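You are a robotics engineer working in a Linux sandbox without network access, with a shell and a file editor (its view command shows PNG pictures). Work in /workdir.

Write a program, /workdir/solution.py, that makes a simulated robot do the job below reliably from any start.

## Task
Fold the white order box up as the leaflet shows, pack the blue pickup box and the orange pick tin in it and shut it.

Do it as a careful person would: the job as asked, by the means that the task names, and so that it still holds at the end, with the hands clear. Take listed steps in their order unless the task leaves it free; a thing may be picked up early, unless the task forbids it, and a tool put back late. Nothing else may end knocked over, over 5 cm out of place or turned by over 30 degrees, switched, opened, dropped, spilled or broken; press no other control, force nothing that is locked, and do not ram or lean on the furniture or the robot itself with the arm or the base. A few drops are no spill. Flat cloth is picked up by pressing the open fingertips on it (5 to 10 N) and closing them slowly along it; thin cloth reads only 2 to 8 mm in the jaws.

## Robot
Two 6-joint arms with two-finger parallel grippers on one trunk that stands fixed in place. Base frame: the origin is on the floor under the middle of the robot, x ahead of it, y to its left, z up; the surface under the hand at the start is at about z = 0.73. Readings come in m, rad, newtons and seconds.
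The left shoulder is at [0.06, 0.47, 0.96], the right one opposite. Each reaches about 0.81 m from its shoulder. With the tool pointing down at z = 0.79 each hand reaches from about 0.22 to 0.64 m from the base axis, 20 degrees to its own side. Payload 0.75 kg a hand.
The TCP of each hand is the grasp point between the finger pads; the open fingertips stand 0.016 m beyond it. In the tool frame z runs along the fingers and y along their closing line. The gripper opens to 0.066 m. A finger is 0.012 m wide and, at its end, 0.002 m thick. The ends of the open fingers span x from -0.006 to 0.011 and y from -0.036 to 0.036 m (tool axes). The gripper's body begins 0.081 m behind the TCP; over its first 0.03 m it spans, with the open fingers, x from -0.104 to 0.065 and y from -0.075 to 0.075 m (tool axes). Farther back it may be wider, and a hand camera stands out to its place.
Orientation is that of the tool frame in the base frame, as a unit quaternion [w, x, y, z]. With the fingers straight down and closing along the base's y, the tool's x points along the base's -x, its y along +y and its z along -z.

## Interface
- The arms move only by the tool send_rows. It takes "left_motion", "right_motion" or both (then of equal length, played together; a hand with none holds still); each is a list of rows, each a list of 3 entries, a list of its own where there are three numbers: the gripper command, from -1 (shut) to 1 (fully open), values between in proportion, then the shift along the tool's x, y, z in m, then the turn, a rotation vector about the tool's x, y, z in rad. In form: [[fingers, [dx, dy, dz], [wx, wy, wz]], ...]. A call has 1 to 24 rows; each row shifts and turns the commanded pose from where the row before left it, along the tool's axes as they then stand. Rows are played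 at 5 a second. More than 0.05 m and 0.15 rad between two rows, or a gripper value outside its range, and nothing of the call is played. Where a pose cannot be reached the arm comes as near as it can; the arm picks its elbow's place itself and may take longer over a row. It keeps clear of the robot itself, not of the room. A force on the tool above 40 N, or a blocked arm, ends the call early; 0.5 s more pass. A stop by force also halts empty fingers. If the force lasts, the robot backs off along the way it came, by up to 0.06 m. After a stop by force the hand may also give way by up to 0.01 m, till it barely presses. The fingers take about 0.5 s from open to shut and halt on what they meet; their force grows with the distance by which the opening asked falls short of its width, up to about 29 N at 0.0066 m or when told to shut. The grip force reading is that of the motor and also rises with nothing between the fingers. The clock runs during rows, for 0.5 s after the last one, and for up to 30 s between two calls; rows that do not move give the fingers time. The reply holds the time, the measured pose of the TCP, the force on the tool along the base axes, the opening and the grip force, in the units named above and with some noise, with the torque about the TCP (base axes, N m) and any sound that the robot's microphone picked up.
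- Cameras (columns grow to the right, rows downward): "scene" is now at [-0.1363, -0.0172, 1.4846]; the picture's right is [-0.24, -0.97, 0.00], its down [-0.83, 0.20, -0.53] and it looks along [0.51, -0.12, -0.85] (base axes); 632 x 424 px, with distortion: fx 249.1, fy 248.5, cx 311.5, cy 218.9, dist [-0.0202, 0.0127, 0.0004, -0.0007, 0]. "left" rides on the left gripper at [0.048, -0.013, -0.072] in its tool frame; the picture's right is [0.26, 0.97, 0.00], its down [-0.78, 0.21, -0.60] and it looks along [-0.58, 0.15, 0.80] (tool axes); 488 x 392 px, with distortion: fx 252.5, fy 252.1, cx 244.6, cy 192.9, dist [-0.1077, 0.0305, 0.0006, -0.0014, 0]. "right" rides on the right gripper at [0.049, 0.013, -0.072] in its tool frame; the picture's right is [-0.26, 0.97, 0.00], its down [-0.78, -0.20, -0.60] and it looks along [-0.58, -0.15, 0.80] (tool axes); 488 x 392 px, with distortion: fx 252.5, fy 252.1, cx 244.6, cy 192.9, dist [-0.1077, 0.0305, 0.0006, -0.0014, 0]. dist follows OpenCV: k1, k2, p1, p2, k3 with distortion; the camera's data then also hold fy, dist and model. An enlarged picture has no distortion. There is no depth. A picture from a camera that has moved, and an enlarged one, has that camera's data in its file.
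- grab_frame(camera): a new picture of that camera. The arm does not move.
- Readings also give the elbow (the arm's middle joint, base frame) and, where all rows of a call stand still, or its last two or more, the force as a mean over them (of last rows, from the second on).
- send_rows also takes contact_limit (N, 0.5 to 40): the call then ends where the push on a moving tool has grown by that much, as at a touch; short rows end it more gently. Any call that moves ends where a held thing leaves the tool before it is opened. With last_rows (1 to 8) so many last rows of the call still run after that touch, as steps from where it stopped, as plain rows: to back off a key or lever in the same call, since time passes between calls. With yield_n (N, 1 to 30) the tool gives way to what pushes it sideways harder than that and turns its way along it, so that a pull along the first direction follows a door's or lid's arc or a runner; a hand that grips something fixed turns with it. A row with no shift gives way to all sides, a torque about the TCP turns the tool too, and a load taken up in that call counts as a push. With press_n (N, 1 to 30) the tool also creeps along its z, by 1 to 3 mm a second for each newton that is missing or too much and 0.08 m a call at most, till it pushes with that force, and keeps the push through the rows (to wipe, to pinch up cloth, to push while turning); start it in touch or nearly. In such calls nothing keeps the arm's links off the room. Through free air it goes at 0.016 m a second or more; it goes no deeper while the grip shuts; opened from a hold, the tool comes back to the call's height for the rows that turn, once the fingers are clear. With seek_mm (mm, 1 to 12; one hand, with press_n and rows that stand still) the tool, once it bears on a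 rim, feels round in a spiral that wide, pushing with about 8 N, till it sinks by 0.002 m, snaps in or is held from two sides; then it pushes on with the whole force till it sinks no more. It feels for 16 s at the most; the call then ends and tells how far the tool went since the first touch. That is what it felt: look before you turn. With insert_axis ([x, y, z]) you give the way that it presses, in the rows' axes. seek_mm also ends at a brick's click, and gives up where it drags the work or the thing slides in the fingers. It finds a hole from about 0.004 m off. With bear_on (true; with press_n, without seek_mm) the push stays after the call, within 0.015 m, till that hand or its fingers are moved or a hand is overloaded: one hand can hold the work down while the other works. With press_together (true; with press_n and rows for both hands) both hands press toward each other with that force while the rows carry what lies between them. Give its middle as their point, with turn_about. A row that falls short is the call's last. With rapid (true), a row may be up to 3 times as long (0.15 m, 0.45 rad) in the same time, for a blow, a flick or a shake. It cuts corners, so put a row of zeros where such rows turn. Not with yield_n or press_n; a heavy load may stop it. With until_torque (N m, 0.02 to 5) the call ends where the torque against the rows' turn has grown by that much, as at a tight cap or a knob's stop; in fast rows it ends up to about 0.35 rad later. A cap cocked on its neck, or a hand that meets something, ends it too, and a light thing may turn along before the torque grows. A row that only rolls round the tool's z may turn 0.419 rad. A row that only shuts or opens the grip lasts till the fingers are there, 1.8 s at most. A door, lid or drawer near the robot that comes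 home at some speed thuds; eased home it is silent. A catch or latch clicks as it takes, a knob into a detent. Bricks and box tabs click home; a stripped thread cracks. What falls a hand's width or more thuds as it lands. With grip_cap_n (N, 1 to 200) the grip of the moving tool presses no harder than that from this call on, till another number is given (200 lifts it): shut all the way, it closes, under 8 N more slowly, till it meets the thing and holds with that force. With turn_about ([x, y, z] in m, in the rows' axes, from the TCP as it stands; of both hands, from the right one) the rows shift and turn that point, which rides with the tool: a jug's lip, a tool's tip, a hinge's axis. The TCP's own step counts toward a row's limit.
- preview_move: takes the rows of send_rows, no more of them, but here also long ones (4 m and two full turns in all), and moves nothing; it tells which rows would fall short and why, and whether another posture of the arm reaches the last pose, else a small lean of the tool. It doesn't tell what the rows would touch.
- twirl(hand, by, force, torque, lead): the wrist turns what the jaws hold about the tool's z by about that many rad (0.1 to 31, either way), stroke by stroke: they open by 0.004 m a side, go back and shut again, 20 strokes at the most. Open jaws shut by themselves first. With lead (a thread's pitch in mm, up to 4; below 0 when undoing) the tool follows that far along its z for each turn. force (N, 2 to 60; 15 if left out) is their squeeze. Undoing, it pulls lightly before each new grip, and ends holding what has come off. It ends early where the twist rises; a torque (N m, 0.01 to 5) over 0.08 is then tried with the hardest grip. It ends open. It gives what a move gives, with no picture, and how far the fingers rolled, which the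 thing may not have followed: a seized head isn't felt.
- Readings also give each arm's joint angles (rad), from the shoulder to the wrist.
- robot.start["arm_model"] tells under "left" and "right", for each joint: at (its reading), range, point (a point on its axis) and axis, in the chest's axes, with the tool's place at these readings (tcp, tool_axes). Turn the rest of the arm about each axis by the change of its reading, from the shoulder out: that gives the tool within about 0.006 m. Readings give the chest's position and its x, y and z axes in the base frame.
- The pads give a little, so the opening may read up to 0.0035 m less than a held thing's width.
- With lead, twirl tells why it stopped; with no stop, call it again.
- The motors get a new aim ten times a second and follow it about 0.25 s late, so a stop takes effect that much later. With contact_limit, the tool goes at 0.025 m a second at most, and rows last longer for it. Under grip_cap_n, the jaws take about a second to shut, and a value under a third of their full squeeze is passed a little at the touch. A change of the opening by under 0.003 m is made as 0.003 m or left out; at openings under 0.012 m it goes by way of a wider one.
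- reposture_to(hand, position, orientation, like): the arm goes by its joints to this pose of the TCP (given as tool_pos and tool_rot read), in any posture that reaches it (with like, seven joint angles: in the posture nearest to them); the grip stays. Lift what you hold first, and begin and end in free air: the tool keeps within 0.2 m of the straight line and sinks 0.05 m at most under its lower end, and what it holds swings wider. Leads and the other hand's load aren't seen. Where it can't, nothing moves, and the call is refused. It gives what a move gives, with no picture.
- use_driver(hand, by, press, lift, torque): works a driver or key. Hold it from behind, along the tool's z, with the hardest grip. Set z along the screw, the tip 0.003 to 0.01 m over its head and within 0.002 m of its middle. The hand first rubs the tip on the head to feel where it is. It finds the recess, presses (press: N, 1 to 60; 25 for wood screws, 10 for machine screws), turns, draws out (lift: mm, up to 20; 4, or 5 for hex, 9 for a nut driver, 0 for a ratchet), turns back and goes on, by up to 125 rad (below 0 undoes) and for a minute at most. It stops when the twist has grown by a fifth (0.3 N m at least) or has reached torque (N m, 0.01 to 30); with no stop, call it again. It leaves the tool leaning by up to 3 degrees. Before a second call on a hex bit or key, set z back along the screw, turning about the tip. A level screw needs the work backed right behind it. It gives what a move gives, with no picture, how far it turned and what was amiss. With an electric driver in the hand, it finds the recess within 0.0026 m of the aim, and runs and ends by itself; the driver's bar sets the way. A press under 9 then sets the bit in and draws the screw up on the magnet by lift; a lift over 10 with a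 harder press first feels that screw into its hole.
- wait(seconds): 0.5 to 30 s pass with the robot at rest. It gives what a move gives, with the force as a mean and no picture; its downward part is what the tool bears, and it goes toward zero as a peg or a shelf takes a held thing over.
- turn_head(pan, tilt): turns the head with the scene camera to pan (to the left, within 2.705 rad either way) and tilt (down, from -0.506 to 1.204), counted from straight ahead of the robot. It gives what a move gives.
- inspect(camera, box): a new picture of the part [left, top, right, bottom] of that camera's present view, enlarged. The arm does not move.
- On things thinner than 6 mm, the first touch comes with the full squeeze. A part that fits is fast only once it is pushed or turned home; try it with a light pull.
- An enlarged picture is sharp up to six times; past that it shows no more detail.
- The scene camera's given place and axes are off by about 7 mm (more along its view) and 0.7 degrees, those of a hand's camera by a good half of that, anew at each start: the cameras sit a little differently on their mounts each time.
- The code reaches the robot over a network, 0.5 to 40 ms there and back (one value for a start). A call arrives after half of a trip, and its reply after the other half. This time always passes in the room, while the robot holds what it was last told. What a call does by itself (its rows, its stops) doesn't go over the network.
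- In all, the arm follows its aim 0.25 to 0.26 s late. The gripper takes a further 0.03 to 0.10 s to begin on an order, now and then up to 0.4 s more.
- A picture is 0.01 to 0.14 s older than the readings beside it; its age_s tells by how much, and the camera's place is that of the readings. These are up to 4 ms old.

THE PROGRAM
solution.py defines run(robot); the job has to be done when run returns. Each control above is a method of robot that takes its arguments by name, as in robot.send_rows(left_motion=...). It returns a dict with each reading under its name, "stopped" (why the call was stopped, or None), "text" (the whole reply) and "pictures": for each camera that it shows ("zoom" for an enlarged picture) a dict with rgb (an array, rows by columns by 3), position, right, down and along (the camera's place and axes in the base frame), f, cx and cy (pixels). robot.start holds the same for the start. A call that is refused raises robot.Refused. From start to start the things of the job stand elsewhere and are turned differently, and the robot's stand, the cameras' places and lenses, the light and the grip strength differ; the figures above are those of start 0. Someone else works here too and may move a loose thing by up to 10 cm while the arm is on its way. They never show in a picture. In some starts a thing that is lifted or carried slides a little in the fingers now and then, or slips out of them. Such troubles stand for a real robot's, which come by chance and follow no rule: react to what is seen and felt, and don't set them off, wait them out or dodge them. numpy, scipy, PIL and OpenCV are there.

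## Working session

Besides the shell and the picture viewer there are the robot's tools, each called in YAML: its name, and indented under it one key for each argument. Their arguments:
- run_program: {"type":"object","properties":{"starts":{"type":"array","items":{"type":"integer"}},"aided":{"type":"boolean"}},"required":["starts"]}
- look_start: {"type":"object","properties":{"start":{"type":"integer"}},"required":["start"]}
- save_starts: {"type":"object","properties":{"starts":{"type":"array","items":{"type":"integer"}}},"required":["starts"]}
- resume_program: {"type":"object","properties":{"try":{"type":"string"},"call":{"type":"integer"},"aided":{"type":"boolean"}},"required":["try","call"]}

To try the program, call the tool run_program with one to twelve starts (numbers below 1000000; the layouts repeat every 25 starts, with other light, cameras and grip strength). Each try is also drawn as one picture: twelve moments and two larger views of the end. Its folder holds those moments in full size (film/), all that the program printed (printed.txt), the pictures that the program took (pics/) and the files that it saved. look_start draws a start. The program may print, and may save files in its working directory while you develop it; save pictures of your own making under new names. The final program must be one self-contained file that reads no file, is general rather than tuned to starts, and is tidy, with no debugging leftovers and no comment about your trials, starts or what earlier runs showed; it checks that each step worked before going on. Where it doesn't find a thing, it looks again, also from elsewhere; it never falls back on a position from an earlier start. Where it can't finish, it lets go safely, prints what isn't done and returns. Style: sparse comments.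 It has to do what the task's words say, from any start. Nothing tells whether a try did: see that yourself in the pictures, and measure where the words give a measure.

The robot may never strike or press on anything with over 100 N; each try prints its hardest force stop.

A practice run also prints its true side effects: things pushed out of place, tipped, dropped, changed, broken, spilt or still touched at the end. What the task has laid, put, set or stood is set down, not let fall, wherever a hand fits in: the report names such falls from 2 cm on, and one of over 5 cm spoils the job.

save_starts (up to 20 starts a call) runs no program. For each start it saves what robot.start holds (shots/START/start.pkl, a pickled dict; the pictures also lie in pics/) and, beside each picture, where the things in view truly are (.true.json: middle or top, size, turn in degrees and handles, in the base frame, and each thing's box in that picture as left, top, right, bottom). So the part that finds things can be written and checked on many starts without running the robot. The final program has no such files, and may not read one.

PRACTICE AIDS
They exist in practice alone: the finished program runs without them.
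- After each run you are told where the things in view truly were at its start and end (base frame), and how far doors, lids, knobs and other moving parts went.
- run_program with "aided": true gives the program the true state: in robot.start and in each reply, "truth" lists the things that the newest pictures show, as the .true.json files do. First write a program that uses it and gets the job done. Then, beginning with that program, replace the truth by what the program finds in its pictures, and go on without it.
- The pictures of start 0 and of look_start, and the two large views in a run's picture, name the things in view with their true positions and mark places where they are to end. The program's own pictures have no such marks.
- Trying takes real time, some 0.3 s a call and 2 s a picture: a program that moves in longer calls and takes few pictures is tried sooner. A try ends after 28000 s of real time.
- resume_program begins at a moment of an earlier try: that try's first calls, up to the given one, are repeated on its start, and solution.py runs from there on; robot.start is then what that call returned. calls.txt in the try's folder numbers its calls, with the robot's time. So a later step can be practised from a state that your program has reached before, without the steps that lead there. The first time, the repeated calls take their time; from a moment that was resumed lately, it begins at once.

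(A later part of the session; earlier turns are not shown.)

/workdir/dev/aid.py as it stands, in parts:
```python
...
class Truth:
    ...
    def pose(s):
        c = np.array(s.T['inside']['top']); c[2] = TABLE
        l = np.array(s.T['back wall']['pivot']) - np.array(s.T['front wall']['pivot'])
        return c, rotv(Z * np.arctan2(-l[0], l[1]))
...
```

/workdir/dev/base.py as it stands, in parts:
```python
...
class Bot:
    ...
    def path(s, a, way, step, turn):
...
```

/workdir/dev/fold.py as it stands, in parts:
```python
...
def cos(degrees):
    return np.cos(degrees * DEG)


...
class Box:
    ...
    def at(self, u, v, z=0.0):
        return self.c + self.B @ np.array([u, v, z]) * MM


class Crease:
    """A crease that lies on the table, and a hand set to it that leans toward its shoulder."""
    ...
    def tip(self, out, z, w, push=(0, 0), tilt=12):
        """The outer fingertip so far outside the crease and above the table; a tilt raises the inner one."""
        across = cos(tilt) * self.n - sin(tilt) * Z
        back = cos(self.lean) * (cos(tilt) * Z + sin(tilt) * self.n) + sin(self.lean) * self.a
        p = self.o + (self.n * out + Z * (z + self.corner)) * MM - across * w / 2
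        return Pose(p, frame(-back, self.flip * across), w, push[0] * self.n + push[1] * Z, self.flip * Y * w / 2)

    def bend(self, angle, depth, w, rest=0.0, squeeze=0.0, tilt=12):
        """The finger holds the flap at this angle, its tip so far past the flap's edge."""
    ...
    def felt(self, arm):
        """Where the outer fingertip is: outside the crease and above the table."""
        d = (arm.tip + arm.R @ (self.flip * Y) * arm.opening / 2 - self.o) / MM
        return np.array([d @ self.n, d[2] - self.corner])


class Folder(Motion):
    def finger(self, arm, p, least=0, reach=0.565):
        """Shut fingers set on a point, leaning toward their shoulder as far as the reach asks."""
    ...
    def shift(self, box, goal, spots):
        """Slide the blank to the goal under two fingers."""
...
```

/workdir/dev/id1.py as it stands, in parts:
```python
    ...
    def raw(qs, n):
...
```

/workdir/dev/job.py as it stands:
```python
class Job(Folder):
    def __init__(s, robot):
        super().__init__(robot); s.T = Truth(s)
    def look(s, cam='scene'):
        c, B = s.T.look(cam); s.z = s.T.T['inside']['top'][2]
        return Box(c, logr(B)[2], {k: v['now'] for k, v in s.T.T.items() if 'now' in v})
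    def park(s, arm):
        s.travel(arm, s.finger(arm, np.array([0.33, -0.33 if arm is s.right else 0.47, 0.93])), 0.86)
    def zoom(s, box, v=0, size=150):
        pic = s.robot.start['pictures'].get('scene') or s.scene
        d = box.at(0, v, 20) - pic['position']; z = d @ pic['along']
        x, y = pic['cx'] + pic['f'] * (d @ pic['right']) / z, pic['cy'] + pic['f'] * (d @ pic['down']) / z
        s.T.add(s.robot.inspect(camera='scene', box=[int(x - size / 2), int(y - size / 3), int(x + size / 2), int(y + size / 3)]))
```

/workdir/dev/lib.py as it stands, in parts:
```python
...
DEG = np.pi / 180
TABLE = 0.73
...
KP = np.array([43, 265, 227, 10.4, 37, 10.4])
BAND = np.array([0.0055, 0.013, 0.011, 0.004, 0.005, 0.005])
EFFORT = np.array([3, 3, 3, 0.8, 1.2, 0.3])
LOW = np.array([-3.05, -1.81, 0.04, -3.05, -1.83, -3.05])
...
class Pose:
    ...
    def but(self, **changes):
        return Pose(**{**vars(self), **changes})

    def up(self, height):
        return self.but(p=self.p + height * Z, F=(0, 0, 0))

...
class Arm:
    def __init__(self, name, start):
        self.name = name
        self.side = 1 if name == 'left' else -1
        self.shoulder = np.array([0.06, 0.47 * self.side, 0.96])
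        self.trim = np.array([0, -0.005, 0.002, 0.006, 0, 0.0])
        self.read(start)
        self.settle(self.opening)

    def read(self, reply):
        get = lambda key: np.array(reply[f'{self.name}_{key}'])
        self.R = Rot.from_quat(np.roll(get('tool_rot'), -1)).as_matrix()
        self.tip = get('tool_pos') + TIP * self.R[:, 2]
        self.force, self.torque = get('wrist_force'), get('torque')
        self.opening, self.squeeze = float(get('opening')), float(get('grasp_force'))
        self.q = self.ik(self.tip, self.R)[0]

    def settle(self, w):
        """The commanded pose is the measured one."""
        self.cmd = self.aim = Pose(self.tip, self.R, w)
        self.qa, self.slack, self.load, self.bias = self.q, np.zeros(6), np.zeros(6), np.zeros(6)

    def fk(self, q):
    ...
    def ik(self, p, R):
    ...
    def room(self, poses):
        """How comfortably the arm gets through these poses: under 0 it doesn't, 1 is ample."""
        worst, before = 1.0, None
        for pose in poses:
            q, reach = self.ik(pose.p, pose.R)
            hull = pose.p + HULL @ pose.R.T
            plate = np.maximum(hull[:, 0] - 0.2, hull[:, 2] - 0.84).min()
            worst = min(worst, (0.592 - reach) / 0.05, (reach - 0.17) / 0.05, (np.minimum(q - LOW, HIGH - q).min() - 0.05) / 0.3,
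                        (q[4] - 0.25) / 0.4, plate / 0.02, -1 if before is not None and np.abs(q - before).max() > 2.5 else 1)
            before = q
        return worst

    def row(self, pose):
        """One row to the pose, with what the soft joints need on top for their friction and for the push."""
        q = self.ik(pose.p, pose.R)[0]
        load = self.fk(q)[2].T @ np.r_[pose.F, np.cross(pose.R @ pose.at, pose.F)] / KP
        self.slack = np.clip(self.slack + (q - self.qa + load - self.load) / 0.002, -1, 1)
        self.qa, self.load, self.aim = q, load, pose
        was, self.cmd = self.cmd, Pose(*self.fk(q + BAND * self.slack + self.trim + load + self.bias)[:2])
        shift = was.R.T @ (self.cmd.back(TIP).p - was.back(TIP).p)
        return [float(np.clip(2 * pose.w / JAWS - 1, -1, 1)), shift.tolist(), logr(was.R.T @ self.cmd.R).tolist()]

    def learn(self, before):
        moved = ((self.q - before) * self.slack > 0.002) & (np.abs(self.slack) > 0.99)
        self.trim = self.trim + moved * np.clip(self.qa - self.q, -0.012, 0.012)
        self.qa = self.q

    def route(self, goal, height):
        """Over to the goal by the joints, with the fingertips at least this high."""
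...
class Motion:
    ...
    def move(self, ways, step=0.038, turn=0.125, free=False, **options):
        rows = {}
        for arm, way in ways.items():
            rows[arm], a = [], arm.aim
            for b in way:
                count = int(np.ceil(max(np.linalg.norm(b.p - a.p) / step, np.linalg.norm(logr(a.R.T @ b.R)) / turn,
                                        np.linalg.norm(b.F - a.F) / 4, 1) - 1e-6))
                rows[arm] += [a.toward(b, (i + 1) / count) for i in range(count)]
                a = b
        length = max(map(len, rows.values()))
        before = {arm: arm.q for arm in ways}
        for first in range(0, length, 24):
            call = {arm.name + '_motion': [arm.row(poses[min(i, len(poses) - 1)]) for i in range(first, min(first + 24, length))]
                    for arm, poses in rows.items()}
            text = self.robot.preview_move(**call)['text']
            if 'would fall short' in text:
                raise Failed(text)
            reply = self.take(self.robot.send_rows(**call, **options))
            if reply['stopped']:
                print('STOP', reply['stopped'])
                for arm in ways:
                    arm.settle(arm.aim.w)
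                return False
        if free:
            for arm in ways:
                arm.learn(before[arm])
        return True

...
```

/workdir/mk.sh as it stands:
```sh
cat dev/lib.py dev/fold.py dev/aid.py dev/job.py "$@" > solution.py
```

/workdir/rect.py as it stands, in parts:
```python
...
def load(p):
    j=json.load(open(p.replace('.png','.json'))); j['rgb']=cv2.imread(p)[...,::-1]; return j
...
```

```bash
cd /workdir && cat > ana1.py <<'E'
import pickle,sys,numpy as np
sys.path.insert(0,'dev'); import lib
np.set_printoptions(precision=1,suppress=True,linewidth=200)
for st in (10,3,7):
    log=pickle.load(open(f'runs/026_start{st}/log.pkl','rb'))
    for h in('left','right'):
        cmd=np.array([l[h]['cmd'] for l in log]).reshape(-1,3,6); q=np.array([l[h]['q'] for l in log]).reshape(-1,3,6)
        e=(cmd-q)*1000
        d=np.diff(q[:,2],axis=0,prepend=q[:1,2]*np.nan)*1000
        print(st,h)
        for j in range(6):
            out=[]
            for p in range(4):
                k=np.arange(p*14+1,p*14+14); up=k[d[k,j]>6]; dn=k[d[k,j]<-6]
                out.append('%5.1f±%3.1f %5.1f±%3.1f'%(e[up,2,j].mean(),e[up,2,j].std(),e[dn,2,j].mean(),e[dn,2,j].std()))
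            k=np.where((np.abs(d[:,j])>30)&(np.arange(56)%14>0))[0]
            print(' j',j,' | '.join(out),' lag%% %.1f %.1f'%(100*np.mean((e[k,0,j]-e[k,2,j])/d[k,j]),100*np.mean((e[k,1,j]-e[k,2,j])/d[k,j])))
E
python ana1.py 2>/dev/null
```

```text
10 left
 j 0   2.9±2.3  -4.1±0.8 |   6.7±1.7  -5.1±1.1 |   3.4±2.2  -5.5±2.2 |   2.9±2.5  -4.6±0.7  lag% 1.3 0.7
 j 1   2.2±0.5 -24.3±2.5 |   nan±nan  -5.3±0.0 |  11.0±2.0  -2.0±0.0 |  10.1±0.3 -12.0±0.2  lag% 1.8 1.1
 j 2  10.1±3.8  -0.3±5.0 |   3.7±1.1  -7.5±1.1 |   2.3±1.7 -12.0±1.3 |   3.7±0.7  -5.7±0.5  lag% 8.3 3.2
 j 3  11.1±1.6   6.9±4.2 |  -1.9±4.3  -4.9±3.5 |  14.3±5.0  19.0±5.7 |   8.0±3.2   7.7±2.0  lag% 3.7 0.2
 j 4  -6.0±4.9  -6.2±3.9 |   0.1±1.6  -4.0±1.1 |   5.5±2.1   1.3±1.8 |  -1.1±2.6  -3.7±3.5  lag% 2.2 -0.4
 j 5  -1.4±5.4  -5.9±3.3 |   7.3±4.7  -1.7±4.5 |  -5.8±8.0 -11.8±7.0 |  -2.6±4.7  -7.2±3.9  lag% 1.2 0.3
10 right
 j 0   5.8±2.2  -5.2±2.2 |   4.9±1.4  -5.9±1.9 |   5.8±2.7  -1.4±1.6 |   3.8±0.4  -4.0±1.4  lag% 1.1 0.8
 j 1   6.1±1.3 -13.4±0.6 |   9.1±1.7 -12.0±0.6 |  12.5±2.6   1.2±0.6 |   6.7±3.5 -25.9±4.9  lag% 3.7 2.0
 j 2   1.8±2.0  -8.2±1.3 |   2.7±3.6  -8.6±1.3 |   3.0±2.0 -10.9±2.3 |   8.7±3.0   3.9±7.6  lag% 6.0 2.3
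 j 3  12.8±3.8   9.7±2.7 |   0.6±4.4  -0.2±3.0 | -11.0±4.5  -7.9±4.2 |   3.4±2.2  -2.1±4.2  lag% 2.0 0.9
 j 4  -2.0±2.7  -2.8±2.6 |   0.3±1.8  -2.9±3.7 |   5.7±2.0   4.2±3.7 |  -8.2±5.8  -5.8±5.1  lag% 1.9 0.7
 j 5  -5.6±3.0  -8.9±6.1 |  -1.5±4.1  -6.5±3.9 |   2.5±4.3   4.5±5.4 |  -1.8±3.4  -1.7±3.3  lag% 1.0 0.7
3 left
 j 0   2.8±1.5  -3.8±2.2 |   1.7±2.2  -2.5±3.0 |   2.1±2.7  -0.9±2.4 |   2.2±2.9  -3.3±1.5  lag% 0.9 0.3
 j 1   6.7±6.1 -17.9±4.8 |  10.7±2.4  -1.9±0.0 |  10.5±2.8  -1.1±0.0 |   8.9±0.3  -8.4±2.4  lag% 4.3 2.0
 j 2  -0.2±6.5  -4.1±7.7 |   2.7±2.5  -5.2±2.5 |  -4.0±0.5 -13.4±3.6 |   0.2±2.1  -6.3±2.3  lag% 4.8 1.7
 j 3  16.5±3.7  13.1±2.4 |   6.6±5.0   1.6±3.8 |  24.9±4.2  23.0±4.8 |  15.7±2.7  16.4±1.4  lag% 0.3 -0.3
 j 4  -1.5±4.9  -5.6±5.5 |  -0.7±3.4   0.0±2.4 |   7.6±2.6   2.5±5.3 |   3.6±4.5  -2.3±5.3  lag% 0.5 0.1
 j 5   2.1±2.6  -7.4±3.3 |   0.9±6.3  -0.9±3.6 | -13.7±5.6  -6.9±6.7 |  -1.2±3.0 -11.5±3.3  lag% 2.2 0.9
3 right
 j 0   4.3±0.8  -4.2±1.5 |   5.1±3.6  -3.9±2.2 |   4.4±1.7  -2.8±2.5 |   4.4±2.4  -2.5±0.8  lag% 1.3 0.4
 j 1  -1.7±2.4 -24.3±1.4 |   2.2±4.7 -22.4±1.2 |   8.4±2.2  -6.2±4.4 |  -1.1±3.0 -29.6±2.6  lag% 1.5 0.7
 j 2   2.3±0.4  -6.1±2.5 |   9.6±6.7  -5.9±0.9 |   7.4±3.4  -4.8±1.4 |  14.4±4.8   4.0±0.8  lag% 7.2 2.2
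 j 3  18.8±1.8  18.0±4.9 |  10.7±4.2  10.2±4.8 |   8.9±3.9   7.3±4.0 |  11.4±1.1   6.5±2.8  lag% 2.0 0.8
 j 4  -8.3±2.2  -5.4±2.4 |  -7.9±5.7  -7.5±4.0 |  -4.1±4.9  -8.4±3.4 |  -8.7±2.3 -10.7±3.1  lag% 2.6 0.5
 j 5  -6.0±1.5 -16.5±3.6 |   0.1±4.9  -9.3±6.3 |  -5.8±5.9  -2.0±3.3 |   4.9±3.1  -1.9±1.9  lag% 0.7 -0.3
7 left
 j 0   3.1±1.2  -3.4±1.7 |   6.7±2.6  -2.3±0.6 |   7.0±1.8  -4.8±2.7 |   2.3±1.1  -3.6±1.4  lag% 1.5 0.8
 j 1   2.8±4.2 -23.2±3.4 |   nan±nan  -2.1±0.0 |  13.3±0.9  -5.1±0.0 |  11.3±1.7 -12.1±0.2  lag% 4.8 1.4
 j 2  11.9±2.0   0.6±7.1 |   3.6±1.7  -3.7±1.7 |   1.7±2.7  -9.6±0.9 |   5.8±1.7  -5.3±0.9  lag% 5.7 1.9
 j 3   8.9±4.2   7.0±2.2 |  -4.9±3.5  -8.5±3.5 |  16.5±5.7  11.0±3.6 |  10.0±2.7   6.6±2.2  lag% 2.3 0.4
 j 4  -7.2±4.4  -5.7±3.2 |  -0.8±2.6  -2.6±2.8 |   3.3±3.3  -1.6±3.2 |  -2.2±1.0  -3.5±4.3  lag% 2.4 -0.2
 j 5   4.2±3.1  -4.8±3.4 |  13.6±8.1   4.5±3.9 |  -0.6±7.1  -8.8±4.4 |   0.3±1.6  -6.3±2.5  lag% 1.0 0.2
7 right
 j 0   2.9±1.0  -6.2±3.2 |   4.1±1.5  -6.2±0.9 |   4.7±1.3  -2.3±2.9 |   2.6±0.9  -4.7±0.8  lag% 1.8 0.3
 j 1   4.9±2.8 -14.2±1.7 |   6.0±0.8 -14.4±1.0 |   8.3±1.6  -4.0±1.9 |   3.7±0.3 -21.2±0.6  lag% 3.4 1.3
 j 2   7.5±3.7 -11.9±3.2 |   4.4±2.1  -8.2±0.7 |   4.7±2.1  -9.7±1.7 |  11.3±2.5  -2.5±2.3  lag% 4.5 2.3
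 j 3  20.8±4.0  12.0±4.1 |   3.7±2.8   2.1±3.4 |  -1.3±6.2  -0.1±4.5 |   4.8±2.7   0.0±4.6  lag% 0.4 -0.9
 j 4   0.7±5.5  -3.1±2.6 |   2.8±2.7  -0.5±2.7 |  10.4±3.0   6.2±3.2 |  -1.7±2.2  -7.2±3.1  lag% 1.4 0.1
 j 5  -9.9±3.6 -11.7±5.7 |  -2.0±3.4  -5.6±4.3 |  -3.7±3.5   4.3±8.2 |   4.8±0.5  -3.0±3.3  lag% 3.2 1.5
```

```bash
cd /workdir && cat > ana2.py <<'E'
import pickle,sys,numpy as np
sys.path.insert(0,'dev'); import lib
np.set_printoptions(precision=1,suppress=True,linewidth=200)
log=pickle.load(open(f'runs/026_start10/log.pkl','rb')); st=pickle.load(open('shots/10/start.pkl','rb'))
for h,p in(('left',0),('right',1)):
    A=lib.Arm(h,st)
    cmd=np.array([l[h]['cmd'] for l in log]).reshape(-1,3,6); q=np.array([l[h]['q'] for l in log]).reshape(-1,3,6); raw=np.array([l[h]['raw'] for l in log]).reshape(-1,3,7)
    F=np.array([np.r_[l[h]['F'],l[h]['M']] for l in log]).reshape(-1,3,6)
    for k in range(p*14+1,p*14+14):
        pc,Rc,J=A.fk(cmd[k,2]); pm,Rm,_=A.fk(q[k,2]); J2=J.copy(); J2[:3]+=np.cross(J[3:].T,-0.016*Rc[:,2]).T
        print('dq',((q[k,2]-q[k-1,2])*1000).round().astype(int),'e',((cmd[k,2]-q[k,2])*1000).round().astype(int),'tau/kp',(1000*-(J2.T@F[k,2])/lib.KP).round().astype(int),'cart',(pm-pc)*1000)
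    print(q[k,2]*1000,raw[k,2]*1000)
print(log[0]['left']['raw'],log[0]['text'])
E
python ana2.py
```

```text
dq [-35 -32 -48  -4  10 -14] e [ -3 -21  -8   9  -1  -2] tau/kp [  1 -14  -9  27  -6   7] cart [ -2.6   3.3 -16.4]
dq [ -5  -1  31 119   6  83] e [ -6 -18  10  12  -6  -3] tau/kp [19 -1 11  9 55 15] cart [ 0.8  1.8 -8.3]
dq [  62   -2    6 -107   49  -57] e [ 6 -8 -2  7  1 -1] tau/kp [  8   3   9 -22  35 -11] cart [-3.7 -3.2 -5.9]
dq [-67   2 -51 123 -48 -15] e [ -4 -18  -1  12 -12  -6] tau/kp [ -9 -10 -10  25 -24  -2] cart [ -2.5   3.3 -13.3]
dq [ 74  42  53 -40  74   1] e [  1   2  15  14  -3 -10] tau/kp [15  5  2  8  1  3] cart [ 1.4 -4.5  4.9]
dq [-20 -34  -7  32 -82  91] e [ -4 -28   2  11  -6  -7] tau/kp [ 3 -9 -1 12 17  0] cart [ -2.    2.7 -16.9]
dq [ -50   25  -44 -135    8  -75] e [ -4   3   6   7 -15  -9] tau/kp [-25  -2 -11 -16 -53 -12] cart [0.  2.  2.4]
dq [ 69 -22  -4 100  61   4] e [  1 -24   4  10  -8  -6] tau/kp [-9 -9 -6 17 -2  1] cart [ -3.1  -0.1 -14.1]
dq [-69   0  -3  41   6  49] e [ -4 -21   6  12 -10  -3] tau/kp [10 -6  3 25 36 13] cart [ -1.2   2.1 -11.5]
dq [ 34   4  38 -84 -30 -35] e [ 4  4  6  7 -1 -9] tau/kp [ 17   6   6 -18  14 -13] cart [-0.6 -3.7  3.9]
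dq [ 0  5  0 32  0 -8] e [-1 -1  6  7 -4 -5] tau/kp [ -5   5   4 -18   4  -6] cart [ 0.1 -0.7  0.8]
dq [  0   1  -4 -21  -2  16] e [ 4  0 -1  0 -6  8] tau/kp [-17  -4 -15  18 -63   4] cart [-2.5 -0.8 -1. ]
dq [-16   0  -4  11 -20 -10] e [ -6 -17  -3  13  -7 -10] tau/kp [-13  -9  -6  12  -7  -1] cart [ -2.1   4.1 -12.5]
[-712.6  696.9 1168.1  337.   956.1 -351.8] [ 712.  696.    0. 1169. -337.  956.  351.]
dq [ 18  29 -45  23  -7  58] e [ 5  7 -9  8  2 -2] tau/kp [ 14  -2 -13  -4 -50   9] cart [ 1.3 -4.1  0.9]
dq [-83   3   3   9 -56  -1] e [-6  6  5 -1 -8  1] tau/kp [ 0  3  0  6 -7  5] cart [-1.1  2.6  4.1]
dq [ 60 -40   0 -11 -18 -59] e [  7 -13  -5  -2   0  -7] tau/kp [ 3 -8 -1  0 10  0] cart [ 0.4 -4.2 -8.4]
dq [  18   -1   34 -113   67   56] e [ 7 -5  6 -2  0  1] tau/kp [-6  0 10 25 39  4] cart [ 2.9 -1.3 -0.8]
dq [-57   0 -36 134   7 -13] e [-4  0 -6 -2  3 -1] tau/kp [  1  -4 -11 -26 -32  -3] cart [-2.6  0.6 -2.3]
dq [  42   -1   42 -140  -44  -55] e [ 5 -9  8 -4 -5 -3] tau/kp [ -3   1  12  18  40 -13] cart [ 2.1 -1.3 -2.3]
dq [-62  -1   9 140 -22  50] e [-5 -8  0 -1 -6  3] tau/kp [-23  -3  -1 -16   9   8] cart [-2.9  0.9 -4.2]
dq [  62   39    8 -149  -12   23] e [ 3 10 -2  5  1 -8] tau/kp [ 5  3  1 16 -6  7] cart [ 1.9 -0.9  4.6]
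dq [-54 -35 -43 128  85   1] e [ -9 -11 -10   6  -2  -8] tau/kp [  4  -7  -7 -13  -8   1] cart [-5.2 -0.2 -8.7]
dq [ 17   4  -2 -41 -38 -27] e [  3   5   1   2  -4 -12] tau/kp [ 11   3  -2 -11 -16 -15] cart [ 1.4 -1.5  3.1]
dq [ 18  12  16   0  -3 -17] e [ 4 11  1  4 -1 -9] tau/kp [ 9  5  6 18  7 -7] cart [ 2.8 -0.9  6. ]
dq [  2  -1  -6 -29  -2  -4] e [  4  -4  -9   0  -3 -10] tau/kp [  6  -7 -10 -43 -23 -13] cart [-1.3 -4.6 -5.3]
dq [ 1  0 -3 41 24  3] e [ 4 -5 -4 -4 -1  7] tau/kp [ 4 -6 -3 10  2 12] cart [-0.4 -2.6 -4.2]
[ 812.3  390.3 1684.2 -385.7  783.3  476.9] [ 812.  391.    0. 1684. -386.  782.  476.]
[0.691, 0.712, 0.0, 1.201, -0.274, 0.925, 0.379] time_s: 4.8
left_tool_pos: [0.5387, 0.1299, 0.8621]
left_tool_rot: [0.191, 0.216, 0.957, 0.027]
left_wrist_force: [1.1, -2.4, 3.1]
left_torque: [0.12, 0.03, -0.01]
left_opening: 0.066
left_grasp_force
```

```bash
cd /workdir && cat > ana3.py <<'E'
import pickle,sys,numpy as np
sys.path.insert(0,'dev'); import lib
np.set_printoptions(precision=1,suppress=True,linewidth=200)
st=pickle.load(open('shots/10/start.pkl','rb')); D=[]
for si,s in enumerate((10,3,7)):
    log=pickle.load(open(f'runs/026_start{s}/log.pkl','rb'))
    for hi,h in enumerate(('left','right')):
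        A=lib.Arm(h,st)
        cmd=np.array([l[h]['cmd'] for l in log]).reshape(-1,3,6); q=np.array([l[h]['q'] for l in log]).reshape(-1,3,6)
        for k in range(56):
            if k%14==0: continue
            p,R,J=A.fk(q[k,2]); 
            g=J[2]-0.15*np.cross(J[3:].T,R[:,2])[:,2]   # lever of the hand's weight
            D.append(dict(id=si*2+hi,d=q[k,2]-q[k-1,2],e=cmd[k,2]-q[k,2],q=q[k,2],g=g,J=J,reach=A.ik(p,R)[1]))
ids=np.array([d['id'] for d in D]); d=np.array([x['d'] for x in D]); e=np.array([x['e'] for x in D])*1000; g=np.array([x['g'] for x in D]); q=np.array([x['q'] for x in D]); reach=np.array([x['reach'] for x in D])
print(np.unique(reach.round(2)))
for j in range(6):
    m=np.abs(d[:,j])>0.006; s=np.sign(d[:,j])
    for name,F in dict(base=[s],g=[s,g[:,j]],gs=[s,g[:,j],s*np.abs(g[:,j])],r=[s,reach-.45,s*(reach-.45)],r2=[s,reach-.45,s*(reach-.45),(reach-.45)**2],gr=[s,g[:,j],reach-.45,(reach-.45)**2,s*np.abs(g[:,j])]).items():
        Am=np.column_stack(F+[ids==i for i in range(6)]).astype(float)
        c=np.linalg.lstsq(Am[m],e[m,j],rcond=None)[0]; print(j,name,c[:-6],c[-6:],'rms %.1f'%(Am[m]@c-e[m,j]).std())
E
python ana3.py | grep -v "^[05] [gr]" | grep -v "^[34] r"
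```

```text
[0.3 0.3 0.3 0.3 0.3 0.3 0.4 0.4 0.4 0.5 0.5 0.5 0.6]
0 base [4.1] [-0.2  0.4 -0.2  0.6  0.9 -0.7] rms 2.4
1 base [10.3] [-3.3 -1.1 -1.  -8.4 -2.1 -3.8] rms 6.9
1 g [10.1 53.4] [19.8 20.6 22.  13.3 20.9 18.7] rms 4.2
1 gs [-0.9 52.4 26.3] [19.7 20.  22.1 12.8 20.8 18.2] rms 3.2
1 r [ 11.1 -55.   27.7] [ -4.2  -3.8  -1.8 -11.1  -3.1  -5.7] rms 3.2
1 r2 [ 11.1 -51.5  27.9  42.2] [ -4.5  -4.2  -2.1 -11.5  -3.3  -6. ] rms 3.2
1 gr [ -0.8 135.6  89.7  23.3  26.4] [57.6 57.9 60.  50.6 58.7 56.1] rms 3.2
2 base [5.1] [-0.5 -0.7 -3.4  2.4  0.5 -1. ] rms 5.2
2 g [  5.6 -97.1] [-26.6 -27.6 -29.8 -24.  -25.5 -27.5] rms 4.5
2 gs [ 11.9 -99.  -23.1] [-27.3 -28.2 -30.5 -24.6 -26.2 -28.2] rms 4.5
2 r [ 5.1 25.7 -5.2] [ 0.9  0.2 -2.2  3.7  2.1  0.3] rms 4.5
2 r2 [  5.2  44.5  -3.5 220.7] [-0.6 -1.9 -3.9  1.8  0.6 -1.9] rms 4.1
2 gr [  4.7 156.7  88.5 273.2   0.7] [43.6 42.4 40.4 46.  44.8 42.5] rms 4.1
3 base [1.4] [ 7.4  0.1 14.1 11.4  5.5  4.7] rms 7.8
3 g [   1.6 -132.5] [ 9.5 -2.  16.2  9.2  7.6  2.6] rms 7.8
3 gs [   3.8  -89.  -145. ] [ 9.  -1.5 15.6  9.8  7.   3.1] rms 7.8
3 gr [  -1.5  -67.8  -11.7 -403.8  182. ] [12.3  3.5 18.8 14.1 10.2  8. ] rms 7.0
4 base [1.1] [-1.8 -1.4  0.7 -7.4 -2.2  1.5] rms 5.2
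4 g [  0.5 528.8] [ 5.2  6.   7.5 -0.3  4.5  9. ] rms 4.7
4 gs [  1.5 520.2 -73.4] [ 5.   5.8  7.3 -0.5  4.3  8.8] rms 4.7
4 gr [   2.5 -218.7  -40.2  -20.7  -81.4] [ -6.7  -5.7  -4.6 -11.7  -7.4  -3.1] rms 4.1
5 base [1.9] [-3.3 -2.1 -4.8 -4.   0.1 -4. ] rms 6.7
```

```bash
cd /workdir
python - <<'E'
s=open('dev/lib.py').read()
s=s.replace("BAND = np.array([0.0055, 0.013, 0.011, 0.004, 0.005, 0.005])\n","")
s=s.replace("self.trim = np.array([0, -0.005, 0.002, 0.006, 0, 0.0])","self.trim = np.array([0, -0.004, -0.001, 0.007, -0.002, -0.003])")
s=s.replace("        q = self.ik(pose.p, pose.R)[0]\n        load","        q, reach = self.ik(pose.p, pose.R)\n        far = reach - 0.45\n        band = np.array([4.2, 11 + 28 * far, 5.2, 1.5, 1.5, 2]) / 1000\n        sag = np.array([0, -55 * far, 44 * far + 220 * far ** 2, 0, 0, 0]) / 1000\n        load")
s=s.replace("q + BAND * self.slack + self.trim","q + band * self.slack + sag + self.trim")
s=s.replace("""        moved = ((self.q - before) * self.slack > 0.002) & (np.abs(self.slack) > 0.99)
        self.trim = self.trim + moved * np.clip(self.qa - self.q, -0.012, 0.012)
""","""        moved = np.abs(self.run) > 0.012
        self.trim = self.trim + 0.6 * moved * np.clip(self.qa - self.q, -0.012, 0.012)
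""")
s=s.replace("        self.qa, self.load, self.aim = q, load, pose\n","        self.run = np.where(self.run * (q - self.qa) < 0, 0, self.run) + q - self.qa\n        self.qa, self.load, self.aim = q, load, pose\n")
s=s.replace("self.qa, self.slack, self.load, self.bias = self.q, np.zeros(6), np.zeros(6), np.zeros(6)","self.qa = self.q\n        self.slack, self.run, self.load, self.bias = np.zeros((4, 6))")
s=s.replace("def learn(self, before):","def learn(self):").replace("        before = {arm: arm.q for arm in ways}\n","").replace("arm.learn(before[arm])","arm.learn()")
open('dev/lib.py','w').write(s)
E
cat > dev/g2.py <<'E'
def side(j, name, arm, other, u):
    box = j.look()
    c = Crease(box, name, arm, 20)
    def say(tag):
        b = j.look()
        print(tag, f"{b.angles[name]} {c.felt(arm).round(1)} F{np.round([arm.force @ c.n, arm.force[2]]).astype(int)} hold {((other.tip - hold.p) * 1000).round()} {other.force.round()}", b.c[:2], j.z, round(b.yaw / DEG))
    hold = j.finger(other, box.at(u, 20 * other.side, 3), 22)
    def both(way, **k): return j.move({arm: way, other: [hold.but(F=-20 * Z - p.F * [1, 1, 0]) for p in way]}, **k)
    W, w = 50.3, 0.05
    j.move({arm: arm.route(c.tip(W + 8, 25, w), TABLE + 0.09), other: other.route(hold.up(0.025), TABLE + 0.09)}, free=True); say('over')
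    j.move({arm: [c.tip(W + 8, 10, w)], other: [hold.up(0.01)]}, free=True, step=0.008); say('hover')
    j.move({arm: [c.tip(W + 8, 0, w), c.tip(W + 8, 0, w, (0, -5))], other: [hold, hold.but(F=-20 * Z)]}, step=0.005); say('down')
    both([c.tip(W + 4, 0, w, (-3, -4)), c.tip(W, 0, w, (-6, -4)), c.tip(W, 0, w, (-8, -3))]); say('slide')
    for t in (10, 20, 32, 45):
        both([c.bend(a, 0, w, squeeze=8) for a in (t - 5, t)]); say(t)
    both([c.bend(30, 0, w, squeeze=4), c.bend(15, 0, w, 15), c.tip(W + 10, 10, w)]); say('free')
    rest = j.T[name]
    if rest > 4:
        w = 0.032
        both([c.tip(W + 8, 1, w), c.bend(rest, 15, w, rest)], step=0.005); say('under')
        angles = np.linspace(rest + 8, 158, 16)
        way = [c.bend(t, 15, w, rest, 4 * cos(min(t, 90))) for t in angles]
        for k in range(0, 16, 2):
            both(way[k:k + 2]); say(round(angles[k + 1]))
            arm.bias = np.clip(arm.bias + 0.6 * (arm.qa - arm.q), -EFFORT / KP, EFFORT / KP)
        j.zoom(box)
        arm.bias = arm.bias * 0
        both([c.bend(t, 15, w, 86) for t in np.linspace(150, 80, 6)] + [c.tip(14, 70, w)]); say('end')
    j.move({arm: [arm.aim.up(0.02)], other: [hold, hold.up(0.09)]}); say('off')
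def run(robot):
    j = Job(robot); box = j.look()
    j.shift(box, Box((0.41, 0.11), 0), ([(0, 230), (30, 170), (40, 120)], [(0, -170), (-40, -170), (0, -125)]))
    side(j, 'right side', j.left, j.right, -45)
    side(j, 'left side', j.right, j.left, 35)
E
sh mk.sh dev/g2.py; python mock.py 10 | cut -c1-150 | grep -E "UNR|TOO|Err|Fail" | head
```

```text
(no output)
```

run_program:
  starts: [10]
  aided: true

```text
start 10: the program ran to its end; ended at 41 s after 69 calls; force stops 0; side effects: none; picture: runs/027_start10/film.png
truly, at the start (base frame, m): white order box middle [0.447, 0.113, 0.731], turned 2.0 degrees; blue pickup box middle [0.499, -0.257, 0.749], turned -179.0 degrees; white order box inside top [0.447, 0.115, 0.733], turned 2.0 degrees; orange pick tin middle [0.501, -0.17, 0.747], turned 173.0 degrees; white order box left side middle [0.33, 0.109, 0.731], turned to 0.0 degrees (shut 90.0, open 0.0); white order box inner wall middle [0.453, -0.065, 0.731], turned to 0.0 degrees (shut 90.0, open 0.0); order board middle [0.5, -0.215, 0.734], turned 178.0 degrees; white order box wall top middle [0.452, -0.037, 0.731], turned to -0.0 degrees (shut 90.0, open 0.0); white order box left front ear middle [0.335, -0.013, 0.731], turned to -0.0 degrees (shut 90.0, open 0.0); white order box left back ear middle [0.326, 0.23, 0.731], turned to 0.0 degrees (shut 90.0, open 0.0); white order box front wall middle [0.451, -0.009, 0.731], turned to -0.0 degrees (shut 90.0, open 0.0); white order box back wall middle [0.443, 0.235, 0.731], turned to -0.0 degrees (shut 90.0, open 0.0); white order box right front ear middle [0.568, -0.005, 0.731], turned to -0.0 degrees (shut 90.0, open 0.0); white order box left lid wing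 middle [0.332, 0.351, 0.731], turned to 0.0 degrees (shut 90.0, open 0.0); white order box right side middle [0.564, 0.117, 0.731], turned to 0.0 degrees (shut 90.0, open 0.0); white order box lid middle [0.438, 0.351, 0.731], turned to 0.0 degrees (shut 90.0, open 0.0)
truly, at the end (base frame, m): white order box middle [0.406, 0.104, 0.732], turned 8.0 degrees; blue pickup box middle [0.499, -0.257, 0.749], turned -179.0 degrees; white order box inside top [0.406, 0.106, 0.733], turned 8.0 degrees; orange pick tin middle [0.501, -0.17, 0.747], turned 173.0 degrees; white order box left side middle [0.291, 0.089, 0.732], turned to 0.0 degrees (shut 90.0, open 0.0); white order box left front ear middle [0.307, -0.033, 0.732], turned to 0.0 degrees (shut 90.0, open 0.0); white order box right side middle [0.522, 0.12, 0.732], turned to 0.0 degrees (shut 90.0, open 0.0); white order box back wall middle [0.39, 0.225, 0.731], turned to -0.0 degrees (shut 90.0, open 0.0); white order box left back ear middle [0.275, 0.209, 0.732], turned to 0.1 degrees (shut 90.0, open 0.0); white order box right back ear middle [0.505, 0.24, 0.732], turned to 0.0 degrees (shut 90.0, open 0.0); white order box front wall middle [0.423, -0.016, 0.732], turned to 0.1 degrees (shut 90.0, open 0.0); white order box wall top middle [0.427, -0.044, 0.732], turned to -0.0 degrees (shut 90.0, open 0.0); white order box right front ear middle [0.538, -0.001, 0.732], turned to 0.0 degrees (shut 90.0, open 0.0); white order box inner wall middle [0.43, -0.072, 0.732], turned to 0.0 degrees (shut 90.0, open 0.0); white order box lid middle [0.374, 0.34, 0.731], turned to 0.0 degrees (shut 90.0, open 0.0); white order box right lid wing middle [0.479, 0.358, 0.732], turned to 0.0 degrees (shut 90.0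, open 0.0)
truly, parts that move: white order box left side turns from 90 (shut) to 0 (open) degrees: 0 at the start, 0 to 6.4 on the way, 0 at the end; white order box inner wall turns from 90 (shut) to 0 (open) degrees: 0 at the start, 0 to 0 on the way, 0 at the end; white order box wall top turns from 90 (shut) to 0 (open) degrees: -0 at the start, -0 to -0 on the way, -0 at the end; white order box left front ear turns from 90 (shut) to 0 (open) degrees: -0 at the start, -0 to -0 on the way, 0 at the end; white order box left back ear turns from 90 (shut) to 0 (open) degrees: 0 at the start, 0 to 0.1 on the way, 0.1 at the end; white order box front wall turns from 90 (shut) to 0 (open) degrees: -0 at the start, -0 to 0.1 on the way, 0.1 at the end; white order box back wall turns from 90 (shut) to 0 (open) degrees: -0 at the start, -0 to -0 on the way, -0 at the end; white order box right front ear turns from 90 (shut) to 0 (open) degrees: -0 at the start, -0 to -0 on the way, 0 at the end
over 0.0 [53.9 19.2] F[-10   5] hold [-3. -0. 23.] [1. 1. 3.] [0.418 0.108] 0.733 1
hover 0.0 [56.7  6.3] F[-13   4] hold [-0. -2.  9.] [ -8. -14.   3.] [0.418 0.108] 0.733 1
down 0.0 [58.4 -1. ] F[-2  9] hold [-1. -3.  0.] [-1.  2. 19.] [0.417 0.106] 0.733 1
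slide 0.4 [41.1 -1.1] F[24 -3] hold [ 27. -22.   1.] [-12.  -2.  12.] [0.413 0.096] 0.733 4
10 5.7 [40.6  3.6] F[24 -8] hold [ 28. -23.   1.] [-12.  -3.  15.] [0.412 0.096] 0.733 4
20 0.0 [22.5  9.4] F[16 -6] hold [ 34. -26.   1.] [-10.  -1.  18.] [0.417 0.093] 0.733 5
32 0.0 [ 2.7 15.6] F[16 -6] hold [ 42. -31.   0.] [ 0.  9. 13.] [0.423 0.089] 0.733 6
45 0.0 [-2.1 22. ] F[16 -7] hold [ 42. -31.   0.] [-0.  6. 14.] [0.423 0.089] 0.733 6
free 0.0 [57.8  8.1] F[-18   4] hold [ 40. -30.   0.] [ 5. -9. 23.] [0.42 0.09] 0.733 5
off 0.0 [56.1 24.6] F[ 4 -7] hold [ 0. -2. 90.] [-0.  1. -5.] [0.399 0.106] 0.733 4
over 0.0 [53.8 28.9] F[-1  4] hold [ 1. -3. 29.] [-0.  0.  4.] [0.399 0.106] 0.733 4
hover 0.0 [56.   9.4] F[4 5] hold [ 0. -2. 11.] [-2.  0.  3.] [0.399 0.106] 0.733 4
down 0.0 [56.9  1.4] F[ 1 11] hold [-0. -1.  1.] [ 4. -4. 18.] [0.398 0.106] 0.733 3
slide 0.1 [56.5  1.3] F[23  6] hold [-2. -0.  1.] [14.  2. 19.] [0.397 0.107] 0.733 4
10 0.1 [56.5  1.4] F[17 -6] hold [-3.  0.  1.] [14.  1. 19.] [0.397 0.107] 0.733 4
20 3.3 [54.3  4.1] F[15 -9] hold [-4.  0.  1.] [11.  2. 19.] [0.398 0.107] 0.733 4
32 6.4 [45.9  7.4] F[15 -9] hold [-5.  1.  1.] [13.  2. 21.] [0.404 0.107] 0.733 7
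45 -0.0 [-21.1  28.8] F[ 0 -5] hold [-6.  1.  1.] [12.  1. 25.] [0.404 0.107] 0.733 8
free -0.0 [58.4 10.5] F[-4 -3] hold [-6.  1.  1.] [ 1. -4. 16.] [0.404 0.107] 0.733 8
off 0.0 [59.2 26.6] F[-5 -6] hold [-2.  0. 88.] [-1. -0. -5.] [0.406 0.106] 0.733 8
```

```bash
cd /workdir && python - <<'E'
s=open('dev/lib.py').read()
s=s.replace("        self.qa, self.load, self.aim = q, load, pose\n","        self.qa, self.load, self.aim, self.band = q, load, pose, band\n        self.easy = q + band * self.slack + load + self.bias\n")
s=s.replace("        self.qa = self.q\n        self.slack,","        self.qa, self.easy, self.band = self.q, self.q, np.zeros(6)\n        self.slack,")
s=s.replace("        self.trim = self.trim + 0.6 * moved * np.clip(self.qa - self.q, -0.012, 0.012)\n","        change = 0.6 * (moved | (np.arange(6) > 2)) * np.clip(self.qa - self.q, -0.015, 0.015)\n        self.trim, self.easy = self.trim + change, self.easy - change\n")
s=s.replace("        self.q = self.ik(self.tip, self.R)[0]\n","        q = self.ik(self.tip, self.R)[0]\n        self.went, self.q = np.clip((q - self.q) / 0.006, -1, 1), q\n")
s=s.replace("        self.read(start)\n","        self.q = np.zeros(6)\n        self.read(start)\n")
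s=s.replace("    def learn(self):",'''    def push(self):
        """The force that the tool puts on the work, from how far the joints are held back; smooth joints count most."""
        J = self.fk(self.q)[2]
        J = J[:3] + np.cross(J[3:].T, self.R @ self.aim.at).T
        doubt = KP * (0.004 + self.band * (1 - np.abs(self.went)))
        return np.linalg.lstsq(J.T / doubt[:, None], KP * (self.easy - self.q - self.band * self.went) / doubt, rcond=None)[0]

    def learn(self):''')
open('dev/lib.py','w').write(s)
E
cat > dev/g2.py <<'E'
import pickle
LOG = []
def side(j, name, arm, other, u):
    box = j.look()
    c = Crease(box, name, arm, 20)
    def say(tag):
        b = j.look(); F = arm.push()
        LOG.append(dict(tag=tag, ang=b.angles[name], **{a.name: dict(q=a.q, easy=a.easy, band=a.band, went=a.went, at=a.aim.at, F=a.force, M=a.torque) for a in j.arms}))
        print(tag, f"{b.angles[name]} {c.felt(arm).round(1)} F{np.round([F @ c.n, F @ c.a, F[2]], 1)} hold {((other.tip - hold.p) * 1000).round()} {other.push().round()}", b.c[:2], j.z, round(b.yaw / DEG))
    hold = j.finger(other, box.at(u, 20 * other.side, 3), 22)
    def both(way, **k): return j.move({arm: way, other: [hold.but(F=-22 * Z - 0.45 * p.F * [1, 1, 0]) for p in way]}, **k)
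    W, w = 50.3, 0.05
    j.move({arm: arm.route(c.tip(W + 8, 30, w), TABLE + 0.09), other: other.route(hold.up(0.03), TABLE + 0.09)}, free=True); say('over')
    j.move({arm: [c.tip(W + 8, 12, w)], other: [hold.up(0.012)]}, free=True, step=0.008); say('hover')
    j.move({arm: [c.tip(W + 8, 0, w), c.tip(W + 8, 0, w, (0, -5))], other: [hold, hold.but(F=-22 * Z)]}, step=0.005); say('down')
    both([c.tip(W + 4, 0, w, (-3, -4)), c.tip(W, 0, w, (-6, -4)), c.tip(W, 0, w, (-9, -4))]); say('slide')
    for f in (-2, 0, 1, 2, 3, 4, 5, 6, 7, 8):
        both([c.tip(W, max(f, 0), w, (-12, f))]); say(f)
        if c.felt(arm)[0] < 25: break
    both([c.tip(W + 10, 20, w)]); say('free')
    j.move({arm: [arm.aim.up(0.05)], other: [hold, hold.up(0.09)]}); say('off')
def run(robot):
    j = Job(robot); box = j.look()
    j.shift(box, Box((0.40, 0.11), 0), ([(0, 230), (30, 170), (40, 120)], [(0, -170), (-40, -170), (0, -125)]))
    try:
        side(j, 'left side', j.right, j.left, 35)
        side(j, 'right side', j.left, j.right, -45)
    finally: pickle.dump(LOG, open('log.pkl', 'wb'))
E
sh mk.sh dev/g2.py; python mock.py 10 | cut -c1-150 | grep -E "UNR|TOO|Err|Fail" | head -3
```

```text
(no output)
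```

run_program:
  starts: [10]
  aided: true

```text
start 10: the program ran to its end; ended at 40 s after 66 calls; force stops 0; side effects: none; picture: runs/028_start10/film.png
truly, at the start (base frame, m): white order box middle [0.447, 0.113, 0.731], turned 2.0 degrees; blue pickup box middle [0.499, -0.257, 0.749], turned -179.0 degrees; white order box inside top [0.447, 0.115, 0.733], turned 2.0 degrees; orange pick tin middle [0.501, -0.17, 0.747], turned 173.0 degrees; white order box left side middle [0.33, 0.109, 0.731], turned to 0.0 degrees (shut 90.0, open 0.0); white order box inner wall middle [0.453, -0.065, 0.731], turned to 0.0 degrees (shut 90.0, open 0.0); order board middle [0.5, -0.215, 0.734], turned 178.0 degrees; white order box wall top middle [0.452, -0.037, 0.731], turned to -0.0 degrees (shut 90.0, open 0.0); white order box left front ear middle [0.335, -0.013, 0.731], turned to -0.0 degrees (shut 90.0, open 0.0); white order box left back ear middle [0.326, 0.23, 0.731], turned to 0.0 degrees (shut 90.0, open 0.0); white order box front wall middle [0.451, -0.009, 0.731], turned to -0.0 degrees (shut 90.0, open 0.0); white order box back wall middle [0.443, 0.235, 0.731], turned to -0.0 degrees (shut 90.0, open 0.0); white order box right front ear middle [0.568, -0.005, 0.731], turned to -0.0 degrees (shut 90.0, open 0.0); white order box left lid wing middle [0.332, 0.351, 0.731], turned to 0.0 degrees (shut 90.0, open 0.0); white order box right side middle [0.564, 0.117, 0.731], turned to 0.0 degrees (shut 90.0, open 0.0); white order box lid middle [0.438, 0.351, 0.731], turned to 0.0 degrees (shut 90.0, open 0.0)
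truly, at the end (base frame, m): white order box middle [0.454, 0.11, 0.732], turned 15.0 degrees; blue pickup box middle [0.499, -0.257, 0.749], turned -179.0 degrees; white order box inside top [0.453, 0.111, 0.733], turned 15.0 degrees; orange pick tin middle [0.501, -0.17, 0.747], turned 173.0 degrees; white order box right side middle [0.566, 0.141, 0.732], turned to 0.1 degrees (shut 90.0, open 0.0); white order box right back ear middle [0.534, 0.257, 0.732], turned to 0.1 degrees (shut 90.0, open 0.0); white order box left side middle [0.341, 0.079, 0.732], turned to 0.0 degrees (shut 90.0, open 0.0); white order box front wall middle [0.486, -0.008, 0.732], turned to 0.1 degrees (shut 90.0, open 0.0); white order box left front ear middle [0.374, -0.039, 0.732], turned to 0.1 degrees (shut 90.0, open 0.0); white order box wall top middle [0.494, -0.035, 0.732], turned to -0.1 degrees (shut 90.0, open 0.0); order box leaflet middle [0.756, 0.132, 0.863], turned -100.0 degrees; white order box right front ear middle [0.599, 0.022, 0.732], turned to 0.1 degrees (shut 90.0, open 0.0); white order box back wall middle [0.422, 0.227, 0.732], turned to 0.0 degrees (shut 90.0, open 0.0); white order box left back ear middle [0.309, 0.196, 0.732], turned to 0.2 degrees (shut 90.0, open 0.0); white order box inner wall middle [0.501, -0.062, 0.732], turned to -0.0 degrees (shut 90.0, open 0.0); white order box right lid wing middle [0.493, 0.371, 0.732], turned to 0.0 degrees (shut 90.0, open 0.0)
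truly, parts that move: white order box left side turns from 90 (shut) to 0 (open) degrees: 0 at the start, 0 to 0 on the way, 0 at the end; white order box inner wall turns from 90 (shut) to 0 (open) degrees: 0 at the start, 0 to 0 on the way, -0 at the end; white order box wall top turns from 90 (shut) to 0 (open) degrees: -0 at the start, -0.1 to -0 on the way, -0.1 at the end; white order box left front ear turns from 90 (shut) to 0 (open) degrees: -0 at the start, -0 to 0.1 on the way, 0.1 at the end; white order box left back ear turns from 90 (shut) to 0 (open) degrees: 0 at the start, 0 to 0.2 on the way, 0.2 at the end; white order box front wall turns from 90 (shut) to 0 (open) degrees: -0 at the start, -0 to 0.1 on the way, 0.1 at the end; white order box back wall turns from 90 (shut) to 0 (open) degrees: -0 at the start, -0 to -0 on the way, 0 at the end; white order box right front ear turns from 90 (shut) to 0 (open) degrees: -0 at the start, -0 to 0.1 on the way, 0.1 at the end
over 0.0 [55.8 30. ] F[-0.  -1.  -1.6] hold [ 0. -0. 30.] [ 0. -0. -2.] [0.409 0.108] 0.733 1
hover 0.0 [56.9 12. ] F[0.8 0.3 0.8] hold [ 0. -0. 11.] [-0.  0.  0.] [0.409 0.108] 0.733 1
down 0.0 [58.   1.7] F[ 0.9 -0.6 -6.2] hold [-1.  1.  1.] [  2.  -3. -26.] [0.409 0.108] 0.733 1
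slide 0.0 [55.   1.6] F[-5.8  8.7 15.6] hold [-2.  1.  1.] [  3.  -6. -39.] [0.408 0.108] 0.733 1
STOP stopped in row 1 (right hand): the arm was blocked (hand on something outside); the commanded pose is now the measured one
-2 0.0 [52.5  1.9] F[0. 0. 0.] hold [-1.  2.  2.] [0. 0. 0.] [0.411 0.109] 0.733 1
0 -0.0 [-0.2  1.9] F[-1.3  9.  15.4] hold [1. 5. 1.] [  1.  -7. -37.] [0.452 0.117] 0.733 15
free -0.0 [66.8 20.6] F[-1.2 -0.7 -3.4] hold [1. 5. 1.] [  6.  -5. -28.] [0.452 0.117] 0.733 15
off 0.0 [67.6 70.8] F[-1.7 -1.6 -5.4] hold [ 2.  4. 86.] [-3.  2.  5.] [0.453 0.116] 0.733 15
over 0.1 [53.6 23.4] F[ 0.2 -0.2 -0.3] hold [-8. -2. 25.] [ 1.  0. -0.] [0.453 0.116] 0.733 15
hover 0.1 [58.2  9.1] F[ 0.2 -0.2 -0.2] hold [-4.  1. 12.] [ 1. -1.  0.] [0.453 0.116] 0.733 15
down 0.1 [58.2 -0.4] F[-1.3  1.5 -1.4] hold [-2. -1.  1.] [  2.   2. -26.] [0.453 0.115] 0.733 15
slide 0.1 [45.2 -0.7] F[-5.8 -2.9 -6.7] hold [-3. -4.  1.] [  9.   8. -28.] [0.452 0.112] 0.733 16
-2 0.7 [43.4 -0.1] F[-7.9 -3.8 -6.2] hold [-4. -5.  0.] [ 11.  10. -28.] [0.45  0.111] 0.733 16
0 1.7 [43.1  0.7] F[-7.2 -4.6 -5.8] hold [-4. -5.  0.] [  9.   8. -24.] [0.45 0.11] 0.733 15
1 4.6 [43.5  3.8] F[-7.8 -4.1 -5.9] hold [-4. -6.  0.] [  9.   7. -22.] [0.45 0.11] 0.733 15
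2 6.5 [43.2  5.6] F[-6.6 -5.4 -6.5] hold [-4. -6.  0.] [  9.   7. -23.] [0.45 0.11] 0.733 15
3 0.1 [-31.4  10.6] F[0.4 2.7 4.3] hold [-1. -6.  1.] [  8.   6. -22.] [0.453 0.11 ] 0.733 15
free 0.1 [60.2 20.8] F[-0.4  0.5  0.3] hold [-1. -6.  1.] [  9.  14. -42.] [0.453 0.11 ] 0.733 15
off 0.1 [59.2 66.8] F[-1.8  3.1  3. ] hold [-1. -0. 88.] [-0. -2.  1.] [0.453 0.111] 0.733 16
```

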